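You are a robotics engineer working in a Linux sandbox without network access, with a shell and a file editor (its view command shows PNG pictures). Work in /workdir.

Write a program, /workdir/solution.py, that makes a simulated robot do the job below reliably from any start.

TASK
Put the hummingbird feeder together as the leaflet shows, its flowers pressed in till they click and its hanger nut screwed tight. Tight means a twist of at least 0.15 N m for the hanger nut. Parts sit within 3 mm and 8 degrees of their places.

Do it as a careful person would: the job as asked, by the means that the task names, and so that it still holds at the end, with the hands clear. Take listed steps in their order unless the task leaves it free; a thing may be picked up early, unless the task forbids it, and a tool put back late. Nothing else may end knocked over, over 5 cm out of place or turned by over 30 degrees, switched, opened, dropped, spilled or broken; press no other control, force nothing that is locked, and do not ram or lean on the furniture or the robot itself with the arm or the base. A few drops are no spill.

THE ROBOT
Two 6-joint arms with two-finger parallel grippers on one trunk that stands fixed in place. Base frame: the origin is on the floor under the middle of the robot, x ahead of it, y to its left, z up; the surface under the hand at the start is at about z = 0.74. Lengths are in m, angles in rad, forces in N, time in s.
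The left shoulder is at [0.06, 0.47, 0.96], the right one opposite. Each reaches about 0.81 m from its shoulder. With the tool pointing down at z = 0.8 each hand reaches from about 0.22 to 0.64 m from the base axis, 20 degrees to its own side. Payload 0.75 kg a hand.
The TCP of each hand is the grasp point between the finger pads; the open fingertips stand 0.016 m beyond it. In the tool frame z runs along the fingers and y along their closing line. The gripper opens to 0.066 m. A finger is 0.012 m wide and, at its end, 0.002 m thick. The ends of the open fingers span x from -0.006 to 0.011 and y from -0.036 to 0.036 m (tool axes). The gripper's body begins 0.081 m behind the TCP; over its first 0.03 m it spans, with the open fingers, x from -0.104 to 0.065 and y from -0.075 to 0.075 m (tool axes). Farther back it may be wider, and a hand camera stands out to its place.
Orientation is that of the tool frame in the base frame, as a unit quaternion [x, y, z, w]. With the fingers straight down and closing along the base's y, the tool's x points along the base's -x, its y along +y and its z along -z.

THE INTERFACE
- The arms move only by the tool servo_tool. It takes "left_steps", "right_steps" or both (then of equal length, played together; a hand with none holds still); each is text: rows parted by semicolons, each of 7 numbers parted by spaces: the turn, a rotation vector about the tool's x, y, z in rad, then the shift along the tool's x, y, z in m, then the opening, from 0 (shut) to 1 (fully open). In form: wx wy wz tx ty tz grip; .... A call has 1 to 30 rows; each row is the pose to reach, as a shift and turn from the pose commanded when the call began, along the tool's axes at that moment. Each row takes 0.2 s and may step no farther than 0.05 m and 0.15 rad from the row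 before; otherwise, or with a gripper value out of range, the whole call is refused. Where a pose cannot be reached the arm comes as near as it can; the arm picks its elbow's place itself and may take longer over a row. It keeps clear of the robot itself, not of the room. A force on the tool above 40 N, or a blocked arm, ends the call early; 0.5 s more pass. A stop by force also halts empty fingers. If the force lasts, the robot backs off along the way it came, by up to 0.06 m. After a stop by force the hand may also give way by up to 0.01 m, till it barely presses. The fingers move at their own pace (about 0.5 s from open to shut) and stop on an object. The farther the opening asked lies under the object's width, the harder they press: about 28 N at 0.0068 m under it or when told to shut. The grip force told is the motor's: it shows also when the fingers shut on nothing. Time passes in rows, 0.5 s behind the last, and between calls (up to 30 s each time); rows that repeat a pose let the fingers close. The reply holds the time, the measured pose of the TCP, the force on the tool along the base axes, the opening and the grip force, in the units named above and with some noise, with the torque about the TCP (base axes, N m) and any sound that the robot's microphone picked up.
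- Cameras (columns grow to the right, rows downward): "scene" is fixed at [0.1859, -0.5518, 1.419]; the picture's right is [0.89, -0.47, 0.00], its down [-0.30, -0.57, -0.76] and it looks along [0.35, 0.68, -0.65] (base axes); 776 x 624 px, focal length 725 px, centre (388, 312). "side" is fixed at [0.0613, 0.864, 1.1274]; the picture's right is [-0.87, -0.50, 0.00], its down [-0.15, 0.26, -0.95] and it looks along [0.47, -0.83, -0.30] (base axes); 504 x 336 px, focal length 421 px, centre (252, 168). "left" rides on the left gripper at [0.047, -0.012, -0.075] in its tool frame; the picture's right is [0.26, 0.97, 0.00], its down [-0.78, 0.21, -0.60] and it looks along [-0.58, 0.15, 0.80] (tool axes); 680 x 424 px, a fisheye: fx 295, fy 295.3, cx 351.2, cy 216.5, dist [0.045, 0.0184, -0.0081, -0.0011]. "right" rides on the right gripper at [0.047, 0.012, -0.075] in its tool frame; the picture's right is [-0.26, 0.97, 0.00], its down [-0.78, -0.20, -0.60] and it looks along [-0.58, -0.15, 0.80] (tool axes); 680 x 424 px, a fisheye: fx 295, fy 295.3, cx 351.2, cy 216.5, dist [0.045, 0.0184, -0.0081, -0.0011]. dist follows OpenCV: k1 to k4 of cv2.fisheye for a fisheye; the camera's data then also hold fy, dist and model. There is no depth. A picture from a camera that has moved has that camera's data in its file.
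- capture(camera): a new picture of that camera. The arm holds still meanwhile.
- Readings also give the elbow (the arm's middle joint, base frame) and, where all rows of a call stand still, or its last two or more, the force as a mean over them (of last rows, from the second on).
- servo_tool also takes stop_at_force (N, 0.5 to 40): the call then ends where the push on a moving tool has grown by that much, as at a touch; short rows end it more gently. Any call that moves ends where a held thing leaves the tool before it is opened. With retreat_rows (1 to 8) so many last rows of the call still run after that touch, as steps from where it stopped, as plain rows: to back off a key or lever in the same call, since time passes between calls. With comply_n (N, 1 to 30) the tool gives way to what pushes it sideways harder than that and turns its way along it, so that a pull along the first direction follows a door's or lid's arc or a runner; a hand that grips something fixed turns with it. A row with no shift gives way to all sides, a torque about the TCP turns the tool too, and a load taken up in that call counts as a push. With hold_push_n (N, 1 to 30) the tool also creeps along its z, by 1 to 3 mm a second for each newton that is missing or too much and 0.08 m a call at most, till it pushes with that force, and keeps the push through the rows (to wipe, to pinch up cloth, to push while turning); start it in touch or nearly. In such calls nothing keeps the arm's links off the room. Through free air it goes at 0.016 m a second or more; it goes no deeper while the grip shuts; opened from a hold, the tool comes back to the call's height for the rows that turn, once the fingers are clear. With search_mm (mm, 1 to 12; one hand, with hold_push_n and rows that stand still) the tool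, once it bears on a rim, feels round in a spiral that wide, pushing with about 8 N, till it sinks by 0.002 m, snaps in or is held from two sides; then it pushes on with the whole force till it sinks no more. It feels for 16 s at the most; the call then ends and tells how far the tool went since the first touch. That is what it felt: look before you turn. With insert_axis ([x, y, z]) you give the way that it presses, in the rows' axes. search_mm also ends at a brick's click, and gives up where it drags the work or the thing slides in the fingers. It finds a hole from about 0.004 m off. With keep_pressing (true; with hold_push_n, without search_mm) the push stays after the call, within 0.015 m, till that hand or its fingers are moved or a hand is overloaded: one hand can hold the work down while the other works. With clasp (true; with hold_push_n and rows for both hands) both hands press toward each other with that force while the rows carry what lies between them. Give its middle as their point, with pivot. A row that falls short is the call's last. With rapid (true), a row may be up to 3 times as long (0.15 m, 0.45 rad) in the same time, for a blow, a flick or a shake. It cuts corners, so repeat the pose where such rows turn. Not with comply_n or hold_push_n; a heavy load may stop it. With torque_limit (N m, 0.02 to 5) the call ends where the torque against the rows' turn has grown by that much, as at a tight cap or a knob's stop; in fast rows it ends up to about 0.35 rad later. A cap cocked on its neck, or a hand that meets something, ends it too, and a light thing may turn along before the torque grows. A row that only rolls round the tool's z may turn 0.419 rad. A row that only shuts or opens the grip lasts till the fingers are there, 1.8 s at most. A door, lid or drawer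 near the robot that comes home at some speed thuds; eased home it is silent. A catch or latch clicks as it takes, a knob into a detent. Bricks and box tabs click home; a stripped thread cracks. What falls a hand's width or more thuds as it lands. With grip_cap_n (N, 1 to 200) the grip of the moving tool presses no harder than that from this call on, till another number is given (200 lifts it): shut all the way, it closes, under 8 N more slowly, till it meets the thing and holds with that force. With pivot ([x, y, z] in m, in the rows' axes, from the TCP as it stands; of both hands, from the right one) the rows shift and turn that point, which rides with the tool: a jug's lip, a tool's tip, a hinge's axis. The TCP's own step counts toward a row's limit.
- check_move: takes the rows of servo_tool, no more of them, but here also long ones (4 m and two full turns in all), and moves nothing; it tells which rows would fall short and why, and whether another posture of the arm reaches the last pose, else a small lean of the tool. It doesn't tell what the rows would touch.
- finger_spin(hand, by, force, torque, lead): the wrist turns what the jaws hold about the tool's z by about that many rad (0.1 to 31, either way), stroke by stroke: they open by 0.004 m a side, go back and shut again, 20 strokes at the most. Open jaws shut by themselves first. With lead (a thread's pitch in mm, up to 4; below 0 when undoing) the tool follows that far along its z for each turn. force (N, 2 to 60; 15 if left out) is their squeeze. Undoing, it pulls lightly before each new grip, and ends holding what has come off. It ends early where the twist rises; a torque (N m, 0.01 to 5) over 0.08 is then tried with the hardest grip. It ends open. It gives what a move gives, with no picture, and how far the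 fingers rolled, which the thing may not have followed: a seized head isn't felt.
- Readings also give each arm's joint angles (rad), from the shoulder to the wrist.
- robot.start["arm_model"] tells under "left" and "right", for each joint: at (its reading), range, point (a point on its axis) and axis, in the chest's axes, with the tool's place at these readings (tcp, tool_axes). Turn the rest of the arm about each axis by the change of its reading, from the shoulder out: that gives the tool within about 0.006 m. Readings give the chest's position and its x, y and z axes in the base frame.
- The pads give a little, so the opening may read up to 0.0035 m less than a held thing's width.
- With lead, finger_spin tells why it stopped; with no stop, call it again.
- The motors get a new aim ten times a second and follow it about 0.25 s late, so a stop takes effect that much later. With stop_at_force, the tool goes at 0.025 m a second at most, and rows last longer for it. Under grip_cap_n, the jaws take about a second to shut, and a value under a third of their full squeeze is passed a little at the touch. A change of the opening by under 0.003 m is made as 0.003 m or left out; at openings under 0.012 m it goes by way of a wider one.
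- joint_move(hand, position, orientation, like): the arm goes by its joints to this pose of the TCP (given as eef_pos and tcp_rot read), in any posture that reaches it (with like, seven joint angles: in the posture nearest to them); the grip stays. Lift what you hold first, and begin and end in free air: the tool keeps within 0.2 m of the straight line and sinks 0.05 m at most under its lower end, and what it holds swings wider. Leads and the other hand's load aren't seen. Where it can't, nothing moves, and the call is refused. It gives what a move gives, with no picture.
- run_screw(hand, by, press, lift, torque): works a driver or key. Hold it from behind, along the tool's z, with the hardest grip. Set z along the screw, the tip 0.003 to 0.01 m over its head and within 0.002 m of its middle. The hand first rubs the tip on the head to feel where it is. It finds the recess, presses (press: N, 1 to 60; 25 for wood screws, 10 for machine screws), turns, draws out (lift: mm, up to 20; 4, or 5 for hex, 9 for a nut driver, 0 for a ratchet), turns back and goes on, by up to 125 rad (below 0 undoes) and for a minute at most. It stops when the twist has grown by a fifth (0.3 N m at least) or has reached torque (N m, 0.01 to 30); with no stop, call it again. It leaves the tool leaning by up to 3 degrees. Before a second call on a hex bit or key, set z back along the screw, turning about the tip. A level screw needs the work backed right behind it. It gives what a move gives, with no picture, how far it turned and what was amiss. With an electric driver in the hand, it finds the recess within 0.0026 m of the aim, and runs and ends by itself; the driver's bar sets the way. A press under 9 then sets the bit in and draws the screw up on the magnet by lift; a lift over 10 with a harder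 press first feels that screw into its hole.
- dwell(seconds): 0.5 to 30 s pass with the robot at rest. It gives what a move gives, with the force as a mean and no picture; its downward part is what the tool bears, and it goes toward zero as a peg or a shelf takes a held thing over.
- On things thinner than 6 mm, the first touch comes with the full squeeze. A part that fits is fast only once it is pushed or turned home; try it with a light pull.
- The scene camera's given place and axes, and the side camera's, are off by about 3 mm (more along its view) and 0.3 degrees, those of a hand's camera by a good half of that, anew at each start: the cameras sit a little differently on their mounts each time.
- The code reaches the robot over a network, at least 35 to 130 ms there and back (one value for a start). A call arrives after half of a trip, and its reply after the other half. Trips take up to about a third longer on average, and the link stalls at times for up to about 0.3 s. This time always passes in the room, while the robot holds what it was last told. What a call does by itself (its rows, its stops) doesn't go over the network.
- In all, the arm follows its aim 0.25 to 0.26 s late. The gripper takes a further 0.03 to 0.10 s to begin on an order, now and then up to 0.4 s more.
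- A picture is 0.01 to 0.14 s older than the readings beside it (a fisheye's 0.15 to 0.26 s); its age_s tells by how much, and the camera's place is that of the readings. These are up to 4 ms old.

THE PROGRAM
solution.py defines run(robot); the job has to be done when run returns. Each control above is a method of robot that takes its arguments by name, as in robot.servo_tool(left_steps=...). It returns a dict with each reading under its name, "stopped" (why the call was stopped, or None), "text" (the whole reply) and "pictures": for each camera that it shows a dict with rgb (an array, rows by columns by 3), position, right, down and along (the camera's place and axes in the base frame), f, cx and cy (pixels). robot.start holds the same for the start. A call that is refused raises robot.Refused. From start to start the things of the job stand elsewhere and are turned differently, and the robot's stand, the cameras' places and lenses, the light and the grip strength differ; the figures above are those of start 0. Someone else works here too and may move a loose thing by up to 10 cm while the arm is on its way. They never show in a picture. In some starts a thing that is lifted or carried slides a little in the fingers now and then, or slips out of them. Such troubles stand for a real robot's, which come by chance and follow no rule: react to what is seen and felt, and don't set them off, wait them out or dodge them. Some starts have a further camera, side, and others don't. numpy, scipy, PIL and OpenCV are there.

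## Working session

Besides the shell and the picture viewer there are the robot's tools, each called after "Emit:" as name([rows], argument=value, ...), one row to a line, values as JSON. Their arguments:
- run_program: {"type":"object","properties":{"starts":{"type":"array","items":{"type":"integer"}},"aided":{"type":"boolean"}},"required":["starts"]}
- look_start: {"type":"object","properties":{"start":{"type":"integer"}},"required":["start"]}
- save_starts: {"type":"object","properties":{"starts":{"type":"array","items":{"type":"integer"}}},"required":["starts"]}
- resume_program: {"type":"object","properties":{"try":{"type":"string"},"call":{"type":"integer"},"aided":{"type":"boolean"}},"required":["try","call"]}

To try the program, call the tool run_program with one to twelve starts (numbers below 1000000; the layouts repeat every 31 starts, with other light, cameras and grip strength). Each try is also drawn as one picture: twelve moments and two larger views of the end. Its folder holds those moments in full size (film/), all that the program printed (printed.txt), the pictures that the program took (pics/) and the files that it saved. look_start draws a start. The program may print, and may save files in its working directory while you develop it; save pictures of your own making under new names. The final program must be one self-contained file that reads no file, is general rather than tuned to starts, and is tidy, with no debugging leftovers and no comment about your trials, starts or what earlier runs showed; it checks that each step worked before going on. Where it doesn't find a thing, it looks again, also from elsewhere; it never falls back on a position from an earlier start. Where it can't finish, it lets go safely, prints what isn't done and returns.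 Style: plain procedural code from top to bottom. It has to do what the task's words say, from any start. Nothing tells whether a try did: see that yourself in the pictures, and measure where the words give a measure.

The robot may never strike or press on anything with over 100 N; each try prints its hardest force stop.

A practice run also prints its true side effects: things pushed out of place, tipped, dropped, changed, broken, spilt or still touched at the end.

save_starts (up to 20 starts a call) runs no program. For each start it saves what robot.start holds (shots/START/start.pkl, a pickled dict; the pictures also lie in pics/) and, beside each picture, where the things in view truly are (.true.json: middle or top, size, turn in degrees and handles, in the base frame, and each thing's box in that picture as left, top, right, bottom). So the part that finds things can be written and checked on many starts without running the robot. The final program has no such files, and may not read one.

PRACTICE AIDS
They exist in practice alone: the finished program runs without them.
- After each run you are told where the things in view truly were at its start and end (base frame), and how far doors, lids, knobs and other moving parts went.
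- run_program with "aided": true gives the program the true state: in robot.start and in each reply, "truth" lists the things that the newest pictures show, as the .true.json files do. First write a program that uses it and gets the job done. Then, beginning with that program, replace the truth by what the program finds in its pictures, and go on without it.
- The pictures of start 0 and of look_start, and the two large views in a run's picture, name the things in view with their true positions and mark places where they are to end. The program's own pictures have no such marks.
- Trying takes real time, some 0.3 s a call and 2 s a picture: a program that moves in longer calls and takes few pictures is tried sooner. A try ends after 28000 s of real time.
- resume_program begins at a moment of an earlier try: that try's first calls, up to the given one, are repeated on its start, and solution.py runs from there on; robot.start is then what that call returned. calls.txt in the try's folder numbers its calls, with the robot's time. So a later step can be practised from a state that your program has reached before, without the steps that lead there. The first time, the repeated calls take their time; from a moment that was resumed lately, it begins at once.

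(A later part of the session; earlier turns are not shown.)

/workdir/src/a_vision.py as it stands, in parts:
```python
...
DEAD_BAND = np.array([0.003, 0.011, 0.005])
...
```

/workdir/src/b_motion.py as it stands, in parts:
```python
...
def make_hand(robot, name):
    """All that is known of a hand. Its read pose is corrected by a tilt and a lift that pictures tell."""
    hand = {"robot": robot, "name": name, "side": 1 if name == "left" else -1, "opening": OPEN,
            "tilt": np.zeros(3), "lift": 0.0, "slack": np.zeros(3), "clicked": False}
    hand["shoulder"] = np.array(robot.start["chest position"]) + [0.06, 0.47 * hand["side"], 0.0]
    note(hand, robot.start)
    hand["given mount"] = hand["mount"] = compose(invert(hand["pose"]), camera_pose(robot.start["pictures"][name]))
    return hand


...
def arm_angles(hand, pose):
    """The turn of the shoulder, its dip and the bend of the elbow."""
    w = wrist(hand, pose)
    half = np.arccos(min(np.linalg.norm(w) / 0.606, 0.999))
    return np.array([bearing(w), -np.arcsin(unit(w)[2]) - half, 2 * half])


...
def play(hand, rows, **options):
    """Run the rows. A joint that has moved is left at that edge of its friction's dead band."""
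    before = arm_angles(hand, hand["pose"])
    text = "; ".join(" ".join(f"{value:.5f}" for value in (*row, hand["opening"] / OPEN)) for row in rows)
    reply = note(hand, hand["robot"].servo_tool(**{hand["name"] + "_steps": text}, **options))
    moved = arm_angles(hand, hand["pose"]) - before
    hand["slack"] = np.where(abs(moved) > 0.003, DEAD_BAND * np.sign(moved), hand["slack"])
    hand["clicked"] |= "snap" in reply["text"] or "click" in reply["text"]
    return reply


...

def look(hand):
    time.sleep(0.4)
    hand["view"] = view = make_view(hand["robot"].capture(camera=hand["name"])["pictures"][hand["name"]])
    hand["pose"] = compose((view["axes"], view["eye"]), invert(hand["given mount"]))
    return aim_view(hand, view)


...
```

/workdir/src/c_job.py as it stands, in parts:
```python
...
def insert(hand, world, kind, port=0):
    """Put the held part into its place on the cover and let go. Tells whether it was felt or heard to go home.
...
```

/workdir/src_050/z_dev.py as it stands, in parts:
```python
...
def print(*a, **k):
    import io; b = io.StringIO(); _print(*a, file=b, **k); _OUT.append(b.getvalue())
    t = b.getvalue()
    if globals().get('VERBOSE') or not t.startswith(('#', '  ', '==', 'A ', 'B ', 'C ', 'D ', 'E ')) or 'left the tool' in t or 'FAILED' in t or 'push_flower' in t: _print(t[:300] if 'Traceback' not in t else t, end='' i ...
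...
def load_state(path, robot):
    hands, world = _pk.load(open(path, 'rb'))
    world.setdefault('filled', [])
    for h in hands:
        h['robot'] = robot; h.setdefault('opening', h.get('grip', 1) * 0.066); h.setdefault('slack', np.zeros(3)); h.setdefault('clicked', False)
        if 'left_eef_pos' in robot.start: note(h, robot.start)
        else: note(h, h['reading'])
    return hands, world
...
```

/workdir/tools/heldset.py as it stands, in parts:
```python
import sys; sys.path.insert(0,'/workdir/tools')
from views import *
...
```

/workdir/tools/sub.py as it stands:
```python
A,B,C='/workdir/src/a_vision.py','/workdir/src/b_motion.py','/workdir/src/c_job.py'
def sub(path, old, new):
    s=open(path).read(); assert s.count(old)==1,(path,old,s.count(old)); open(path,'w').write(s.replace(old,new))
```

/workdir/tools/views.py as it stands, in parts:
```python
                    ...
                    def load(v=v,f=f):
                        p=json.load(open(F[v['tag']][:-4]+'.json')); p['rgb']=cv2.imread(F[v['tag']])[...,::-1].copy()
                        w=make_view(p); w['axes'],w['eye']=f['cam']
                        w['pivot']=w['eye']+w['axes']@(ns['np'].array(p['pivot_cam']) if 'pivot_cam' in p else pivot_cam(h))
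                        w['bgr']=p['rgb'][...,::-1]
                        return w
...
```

View /workdir/view/a.png

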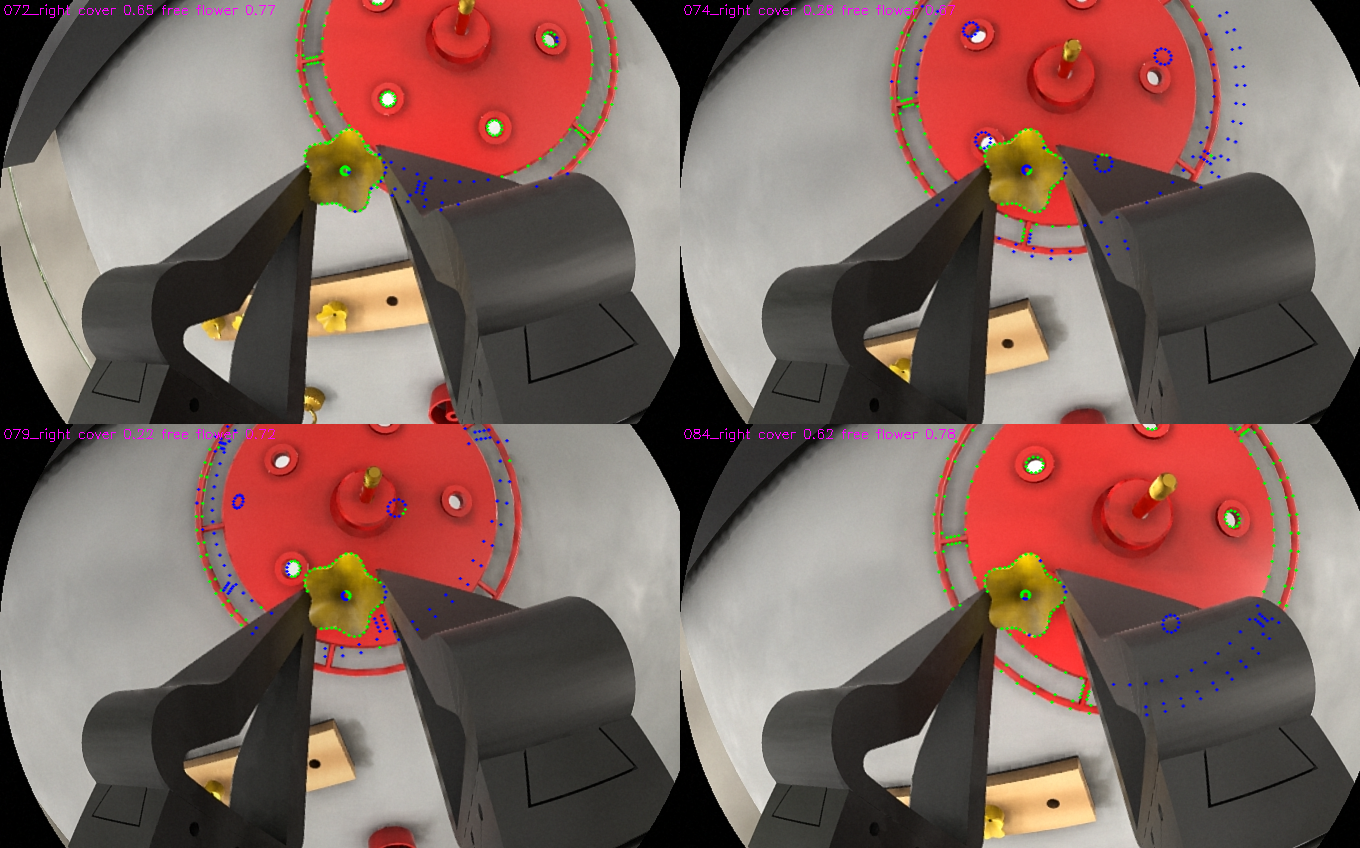

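```bash
cd /workdir && cat > /tmp/t8.py <<'EOF'
import pickle,numpy as np
np.set_printoptions(precision=1,suppress=True,linewidth=200)
L=pickle.load(open('runs/055_start153/log.pkl','rb'))
for i in range(70,86):
    k,a,e=L[i]; T=e.get('truth') or []
    f=sorted([t for t in T if t['name']=='flower port'],key=lambda t:-t['centre'][2])[:1]
    if k=='capture':
        p=e['pics']['right']; print(i,'cam',np.array(p['position'])*1e3,np.array(p['along'])*100,p.get('age_s'),e.get('taken'),f and f[0]['centre'], e['text'][:100].replace('\n',' | '))
    else: print(i,e['clock'],np.array(e['right_eef_pos'])*1e3,e['right_joint angles'],f and (f[0]['centre'],f[0]['tilt']))
EOF
timeout 30 python3 /tmp/t8.py </dev/null
```

```text
70 324.1 [ 455.9 -496.   901.7] [-0.431, 0.457, 0.0, 1.733, 0.799, 1.445, -2.363] ([0.452, -0.476, 0.889], 77)
71 328.5 [388.7 -37.3 890.5] [0.822, 1.072, 0.0, 0.415, 0.29, 1.906, 0.902] ([0.377, -0.054, 0.862], 11)
72 cam [372.9 -23.2 975.7] [ 22.8 -17.4 -95.8] 0.209  [0.376, -0.056, 0.857] taken
73 332.0 [356.5 -31.1 840.5] [0.822, 0.892, 0.0, 0.958, 0.421, 1.497, 0.771] ([0.365, -0.022, 0.844], 6)
74 cam [346.3 -28.8 934.1] [ 18.4  -2.1 -98.3] 0.195  [0.358, -0.029, 0.835] taken
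75 335.4 [355.8 -30.4 901.4] [0.822, 0.819, 0.0, 0.89, 0.426, 1.614, 0.81] ([0.351, -0.037, 0.883], 2)
76 336.5 [386.6 -30.6 909.6] [0.78, 1.066, 0.0, 0.396, 0.456, 1.915, 0.922] ([0.371, -0.046, 0.878], 6)
77 cam [380.9 -26.2 996.9] [ 11.5  -6.7 -99.1] 0.204  [0.37, -0.049, 0.871] taken
78 338.4 [355.9 -26.8 840.5] [0.826, 0.871, 0.0, 0.997, 0.431, 1.443, 0.752] ([0.366, -0.015, 0.845], 8)
79 cam [344.3 -27.6 934.3] [ 20.7   0.9 -97.8] 0.211  [0.359, -0.023, 0.837] taken
80 341.8 [355.7 -27.4 903.6] [0.826, 0.798, 0.0, 0.92, 0.426, 1.574, 0.803] ([0.351, -0.033, 0.884], 4)
81 342.8 [385.  -24.2 908.7] [0.819, 0.948, 0.0, 0.597, 0.349, 1.751, 0.892] ([0.381, -0.032, 0.889], 6)
82 cam [ 368.8  -18.1 1000. ] [ 25.5  -6.3 -96.5] 0.201  [0.382, -0.03, 0.892] taken
83 346.6 [349.5 -40.  837. ] [0.827, 0.885, 0.0, 0.986, 0.405, 1.518, 0.791] ([0.343, -0.048, 0.819], 3)
84 cam [340.7 -33.9 927.4] [ 15.5  -7.6 -98.5] 0.185  [0.343, -0.048, 0.819] taken
85 350.2 [349.5 -36.5 828.4] [0.827, 0.888, 0.0, 1.009, 0.419, 1.473, 0.787] ([0.343, -0.044, 0.811], 2)
```

```bash
cd /workdir && cat > tools/settle.py <<'EOF'
import pickle,glob,numpy as np
from scipy.spatial.transform import Rotation as R
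np.set_printoptions(precision=2,suppress=True,linewidth=200)
rows=[]
for pat in ('035','036','040','044','046','052','053','055'):
  for d in sorted(glob.glob('/workdir/runs/%s*'%pat)):
    try: L=pickle.load(open(d+'/log.pkl','rb'))
    except Exception: continue
    for i in range(2,len(L)-2):
        k,a,e=L[i]
        if k!='capture' or a['camera']=='scene' or L[i-1][0]!='servo_tool': continue
        h=a['camera']; e1=L[i-1][2]
        if not .015<e1[h+'_gripper_width']<.024: continue
        j=i-2
        while j>0 and L[j][0]=='capture': j-=1
        if h+'_joint angles' not in L[j][2]: continue
        p=np.array(e1[h+'_eef_pos'])
        def fl(e):
            f=[np.array(t['centre']) for t in e.get('truth') or [] if t['name']=='flower port' and np.linalg.norm(t['centre']-p)<.05]
            return min(f,key=lambda c:np.linalg.norm(c-p)) if f else None
        a_,b_=fl(e1),fl(e)
        if a_ is None or b_ is None: continue
        t0,t1=L[j][2][h+'_joint angles'][3],e1[h+'_joint angles'][3]
        rows.append((t0,t1,*(b_-a_)*1e3,np.linalg.norm(b_-a_)*1e3,h=='left'))
Q=np.array(rows,float); print(len(Q))
x=abs(1/np.sin(Q[:,0]/2)-1/np.sin(Q[:,1]/2))
for lo,hi in ((0,.05),(.05,.1),(.1,.2),(.2,.4),(.4,.8),(.8,1.5),(1.5,9)):
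    q=Q[(x>=lo)&(x<hi)]
    if len(q): print(lo,hi,len(q),'elbow',q[:,:2].mean(0),'rms move %.2f max %.1f'%(np.sqrt((q[:,5]**2).mean()),q[:,5].max()))
print(np.percentile(Q[:,1],[0,5,25,50,75]))
EOF
timeout 100 python3 tools/settle.py </dev/null
```

```text
272
0 0.05 138 elbow [1.45 1.44] rms move 0.82 max 2.4
0.05 0.1 19 elbow [1.2 1.2] rms move 1.03 max 2.0
0.1 0.2 24 elbow [1.08 1.07] rms move 1.04 max 2.2
0.2 0.4 25 elbow [1.29 1.17] rms move 0.96 max 2.0
0.4 0.8 34 elbow [1.53 1.04] rms move 0.91 max 1.4
0.8 1.5 18 elbow [1.22 1.3 ] rms move 1.27 max 3.7
1.5 9 14 elbow [1.   0.72] rms move 5.76 max 13.4
[0.24 0.75 1.   1.2  1.56]
```

```bash
cd /workdir && cat > /tmp/ed.py <<'EOF'
import sys; sys.path.insert(0,'/workdir/tools')
from sub import *
sub(B,'''"slack": np.zeros(3), "clicked": False}''','''"slack": np.zeros(3), "stretched": False, "clicked": False}''')
sub(B,'''    moved = arm_angles(hand, hand["pose"]) - before
    hand["slack"] = np.where(abs(moved) > 0.003, DEAD_BAND * np.sign(moved), hand["slack"])
''','''    after = arm_angles(hand, hand["pose"])
    hand["slack"] = np.where(abs(after - before) > 0.003, DEAD_BAND * np.sign(after - before), hand["slack"])
    hand["stretched"] = min(before[2], after[2]) < 0.8
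''')
sub(B,'''def look(hand):
    time.sleep(0.4)
''','''def look(hand):
    """Take a picture once the hand has come to rest, which takes longer when the arm is or was nearly straight."""
    time.sleep(2.0 if hand["stretched"] else 0.5)
''')
sub('/workdir/src/z_dev.py',"h.setdefault('clicked', False)","h.setdefault('clicked', False); h.setdefault('stretched', False)")
EOF
timeout 20 python3 /tmp/ed.py </dev/null && timeout 60 ./build.sh && rm -rf src_056 && cp -r src src_056
```

```text
1638 solution.py
```

Emit:
run_program(starts=[130,131,132,133,134,135])

```text
start 130: the program ran to its end; ended at 971 s after 683 calls; force stops 0; side effects: none; picture: runs/056_start130/film.png
truly, at the start (base frame, m): feeder dish middle [0.521, 0.058, 0.789], turned -74.0 degrees; feeder cover middle [0.499, 0.366, 0.755], turned -69.0 degrees; ant moat cup middle [0.58, -0.104, 0.754], turned -103.0 degrees; flower port middle [0.45, -0.099, 0.761], turned -77.0 degrees; flower port middle [0.46, -0.145, 0.761], turned -77.0 degrees; flower port middle [0.47, -0.191, 0.761], turned -77.0 degrees; flower port middle [0.48, -0.237, 0.761], turned -77.0 degrees; flower port middle [0.491, -0.283, 0.761], turned -77.0 degrees; hanger nut middle [0.57, -0.176, 0.766], turned -62.0 degrees; flower holder middle [0.47, -0.191, 0.749], turned -77.0 degrees
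truly, at the end (base frame, m): feeder dish middle [0.301, -0.026, 0.789], turned -82.0 degrees; feeder cover middle [0.302, -0.027, 0.782], turned -120.0 degrees; ant moat cup middle [0.302, -0.027, 0.811], turned -120.0 degrees; flower port middle [0.313, 0.026, 0.784], turned -47.0 degrees; flower port middle [0.355, -0.021, 0.784], turned -48.0 degrees; flower port middle [0.255, 0.001, 0.784], turned -124.0 degrees; flower port middle [0.323, -0.076, 0.784], turned -47.0 degrees; flower port middle [0.261, -0.063, 0.784], turned -49.0 degrees; hanger nut middle [0.301, -0.026, 0.852], turned -36.0 degrees; flower holder middle [0.467, -0.193, 0.749], turned -77.0 degrees
The feeder is put together.

start 131: the program ran to its end; ended at 823 s after 529 calls; force stops 0; side effects: none; picture: runs/056_start131/film.png
truly, at the start (base frame, m): feeder dish middle [0.506, 0.091, 0.789], turned -103.0 degrees; feeder cover middle [0.505, 0.359, 0.755], turned -100.0 degrees; ant moat cup middle [0.603, -0.114, 0.754], turned -99.0 degrees; flower port middle [0.356, -0.025, 0.761], turned -90.0 degrees; flower port middle [0.356, -0.072, 0.761], turned -90.0 degrees; flower port middle [0.356, -0.119, 0.761], turned -90.0 degrees; flower port middle [0.356, -0.166, 0.761], turned -90.0 degrees; flower port middle [0.356, -0.213, 0.761], turned -90.0 degrees; hanger nut middle [0.587, -0.2, 0.766], turned -77.0 degrees; flower holder middle [0.356, -0.119, 0.749], turned -90.0 degrees
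truly, at the end (base frame, m): feeder dish middle [0.3, 0.159, 0.789], turned -91.0 degrees; feeder cover middle [0.3, 0.16, 0.782], turned -132.0 degrees; ant moat cup middle [0.301, 0.159, 0.811], turned -48.0 degrees; flower port middle [0.322, 0.21, 0.784], turned -62.0 degrees; flower port middle [0.26, 0.196, 0.784], turned -61.0 degrees; flower port middle [0.354, 0.155, 0.784], turned -133.0 degrees; flower port middle [0.254, 0.133, 0.784], turned 13.0 degrees; flower port middle [0.312, 0.107, 0.784], turned 9.0 degrees; hanger nut middle [0.3, 0.159, 0.852], turned -117.0 degrees; flower holder middle [0.353, -0.115, 0.749], turned -90.0 degrees
The feeder is put together.

start 132: the program ran to its end; ended at 851 s after 533 calls; force stops 0; side effects: none; picture: runs/056_start132/film.png
truly, at the start (base frame, m): feeder dish middle [0.466, 0.103, 0.789], turned -92.0 degrees; feeder cover middle [0.507, 0.394, 0.755], turned -111.0 degrees; ant moat cup middle [0.569, -0.058, 0.754], turned -92.0 degrees; flower port middle [0.382, -0.057, 0.761], turned -89.0 degrees; flower port middle [0.382, -0.104, 0.761], turned -89.0 degrees; flower port middle [0.383, -0.151, 0.761], turned -89.0 degrees; flower port middle [0.383, -0.198, 0.761], turned -89.0 degrees; flower port middle [0.384, -0.245, 0.761], turned -89.0 degrees; hanger nut middle [0.525, -0.137, 0.766], turned -106.0 degrees; flower holder middle [0.383, -0.151, 0.749], turned -89.0 degrees
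truly, at the end (base frame, m): feeder dish middle [0.322, 0.076, 0.789], turned -102.0 degrees; feeder cover middle [0.322, 0.075, 0.782], turned -154.0 degrees; ant moat cup middle [0.322, 0.075, 0.811], turned -89.0 degrees; flower port middle [0.361, 0.113, 0.784], turned -83.0 degrees; flower port middle [0.369, 0.05, 0.784], turned -82.0 degrees; flower port middle [0.299, 0.124, 0.784], turned -9.0 degrees; flower port middle [0.268, 0.068, 0.784], turned -11.0 degrees; flower port middle [0.312, 0.022, 0.784], turned -81.0 degrees; hanger nut middle [0.322, 0.076, 0.852], turned -136.0 degrees; flower holder middle [0.378, -0.149, 0.749], turned -89.0 degrees
#319  reach nut tilt 17 FAILED sc 0.00
The feeder is put together.

start 133: the program ran to its end; ended at 907 s after 621 calls; force stops 0; side effects: none; picture: runs/056_start133/film.png
truly, at the start (base frame, m): feeder dish middle [0.499, 0.145, 0.789], turned -91.0 degrees; feeder cover middle [0.518, 0.379, 0.755], turned -91.0 degrees; ant moat cup middle [0.609, -0.116, 0.754], turned -105.0 degrees; flower port middle [0.513, -0.08, 0.761], turned -98.0 degrees; flower port middle [0.506, -0.126, 0.761], turned -98.0 degrees; flower port middle [0.5, -0.173, 0.761], turned -98.0 degrees; flower port middle [0.493, -0.219, 0.761], turned -98.0 degrees; flower port middle [0.487, -0.266, 0.761], turned -98.0 degrees; hanger nut middle [0.655, -0.216, 0.766], turned -118.0 degrees; flower holder middle [0.5, -0.173, 0.749], turned -98.0 degrees
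truly, at the end (base frame, m): feeder dish middle [0.307, -0.016, 0.789], turned -113.0 degrees; feeder cover middle [0.307, -0.016, 0.782], turned -143.0 degrees; ant moat cup middle [0.306, -0.016, 0.811], turned -109.0 degrees; flower port middle [0.337, 0.029, 0.784], turned -69.0 degrees; flower port middle [0.274, 0.027, 0.784], turned -72.0 degrees; flower port middle [0.358, -0.031, 0.784], turned -73.0 degrees; flower port middle [0.256, -0.034, 0.784], turned -71.0 degrees; flower port middle [0.308, -0.07, 0.784], turned -70.0 degrees; hanger nut middle [0.307, -0.016, 0.852], turned -153.0 degrees; flower holder middle [0.495, -0.175, 0.749], turned -98.0 degrees
The feeder is put together.

start 134: the program ran to its end; ended at 784 s after 497 calls; force stops 0; side effects: none; picture: runs/056_start134/film.png
truly, at the start (base frame, m): feeder dish middle [0.485, 0.095, 0.789], turned -64.0 degrees; feeder cover middle [0.569, 0.38, 0.755], turned -124.0 degrees; ant moat cup middle [0.515, -0.06, 0.754], turned -81.0 degrees; flower port middle [0.382, -0.093, 0.761], turned -77.0 degrees; flower port middle [0.392, -0.139, 0.761], turned -77.0 degrees; flower port middle [0.403, -0.185, 0.761], turned -77.0 degrees; flower port middle [0.414, -0.231, 0.761], turned -77.0 degrees; flower port middle [0.424, -0.276, 0.761], turned -77.0 degrees; hanger nut middle [0.49, -0.127, 0.766], turned -77.0 degrees; flower holder middle [0.403, -0.185, 0.749], turned -77.0 degrees
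truly, at the end (base frame, m): feeder dish middle [0.309, 0.044, 0.789], turned -64.0 degrees; feeder cover middle [0.309, 0.044, 0.782], turned -169.0 degrees; ant moat cup middle [0.31, 0.044, 0.811], turned -69.0 degrees; flower port middle [0.299, 0.097, 0.784], turned -26.0 degrees; flower port middle [0.356, 0.07, 0.784], turned -26.0 degrees; flower port middle [0.255, 0.051, 0.784], turned -25.0 degrees; flower port middle [0.348, 0.007, 0.784], turned -24.0 degrees; flower port middle [0.286, -0.004, 0.784], turned -25.0 degrees; hanger nut middle [0.309, 0.044, 0.852], turned -137.0 degrees; flower holder middle [0.401, -0.188, 0.749], turned -77.0 degrees
The feeder is put together.

start 135: the program ran to its end; ended at 864 s after 568 calls; force stops 0; side effects: none; picture: runs/056_start135/film.png
truly, at the start (base frame, m): feeder dish middle [0.459, 0.118, 0.789], turned -93.0 degrees; feeder cover middle [0.498, 0.394, 0.755], turned -111.0 degrees; ant moat cup middle [0.504, -0.073, 0.754], turned -64.0 degrees; flower port middle [0.403, -0.064, 0.761], turned -85.0 degrees; flower port middle [0.407, -0.111, 0.761], turned -85.0 degrees; flower port middle [0.411, -0.158, 0.761], turned -85.0 degrees; flower port middle [0.415, -0.204, 0.761], turned -85.0 degrees; flower port middle [0.42, -0.251, 0.761], turned -85.0 degrees; hanger nut middle [0.591, -0.209, 0.766], turned -102.0 degrees; flower holder middle [0.411, -0.158, 0.749], turned -85.0 degrees
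truly, at the end (base frame, m): feeder dish middle [0.312, 0.082, 0.789], turned -108.0 degrees; feeder cover middle [0.311, 0.082, 0.782], turned -152.0 degrees; ant moat cup middle [0.311, 0.082, 0.811], turned -49.0 degrees; flower port middle [0.349, 0.121, 0.784], turned -79.0 degrees; flower port middle [0.286, 0.13, 0.784], turned -5.0 degrees; flower port middle [0.36, 0.058, 0.784], turned -8.0 degrees; flower port middle [0.258, 0.073, 0.784], turned -79.0 degrees; flower port middle [0.304, 0.028, 0.784], turned -83.0 degrees; hanger nut middle [0.312, 0.082, 0.852], turned -149.0 degrees; flower holder middle [0.409, -0.159, 0.749], turned -85.0 degrees
The feeder is put together.
```

```bash
cd /workdir && ls && cat build.sh && wc -l src/*.py && ls runs | tail -20
```

```text
__pycache__
build.sh
exp
final_041.py
pics
runs
shots
solution.py
src
src_028
src_029
src_035
src_036
src_048
src_050
src_056
start0
tools
view
#!/bin/sh
# ./build.sh final | ./build.sh [job file]
cd /workdir
if [ "$1" = final ]; then cat src/a_vision.py src/b_motion.py src/c_job.py > solution.py
else cat src/a_vision.py src/b_motion.py ${@:-src/c_job.py} src/z_dev.py > solution.py; fi
python3 -m py_compile solution.py && wc -l solution.py
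  525 src/a_vision.py
  218 src/b_motion.py
  769 src/c_job.py
  126 src/z_dev.py
 1638 total
049_start122
050_start124
050_start125
050_start126
050_start127
050_start128
050_start129
050_start152
050_start153
051_start125
052_start125
053_start153
054_start152
055_start153
056_start130
056_start131
056_start132
056_start133
056_start134
056_start135
```

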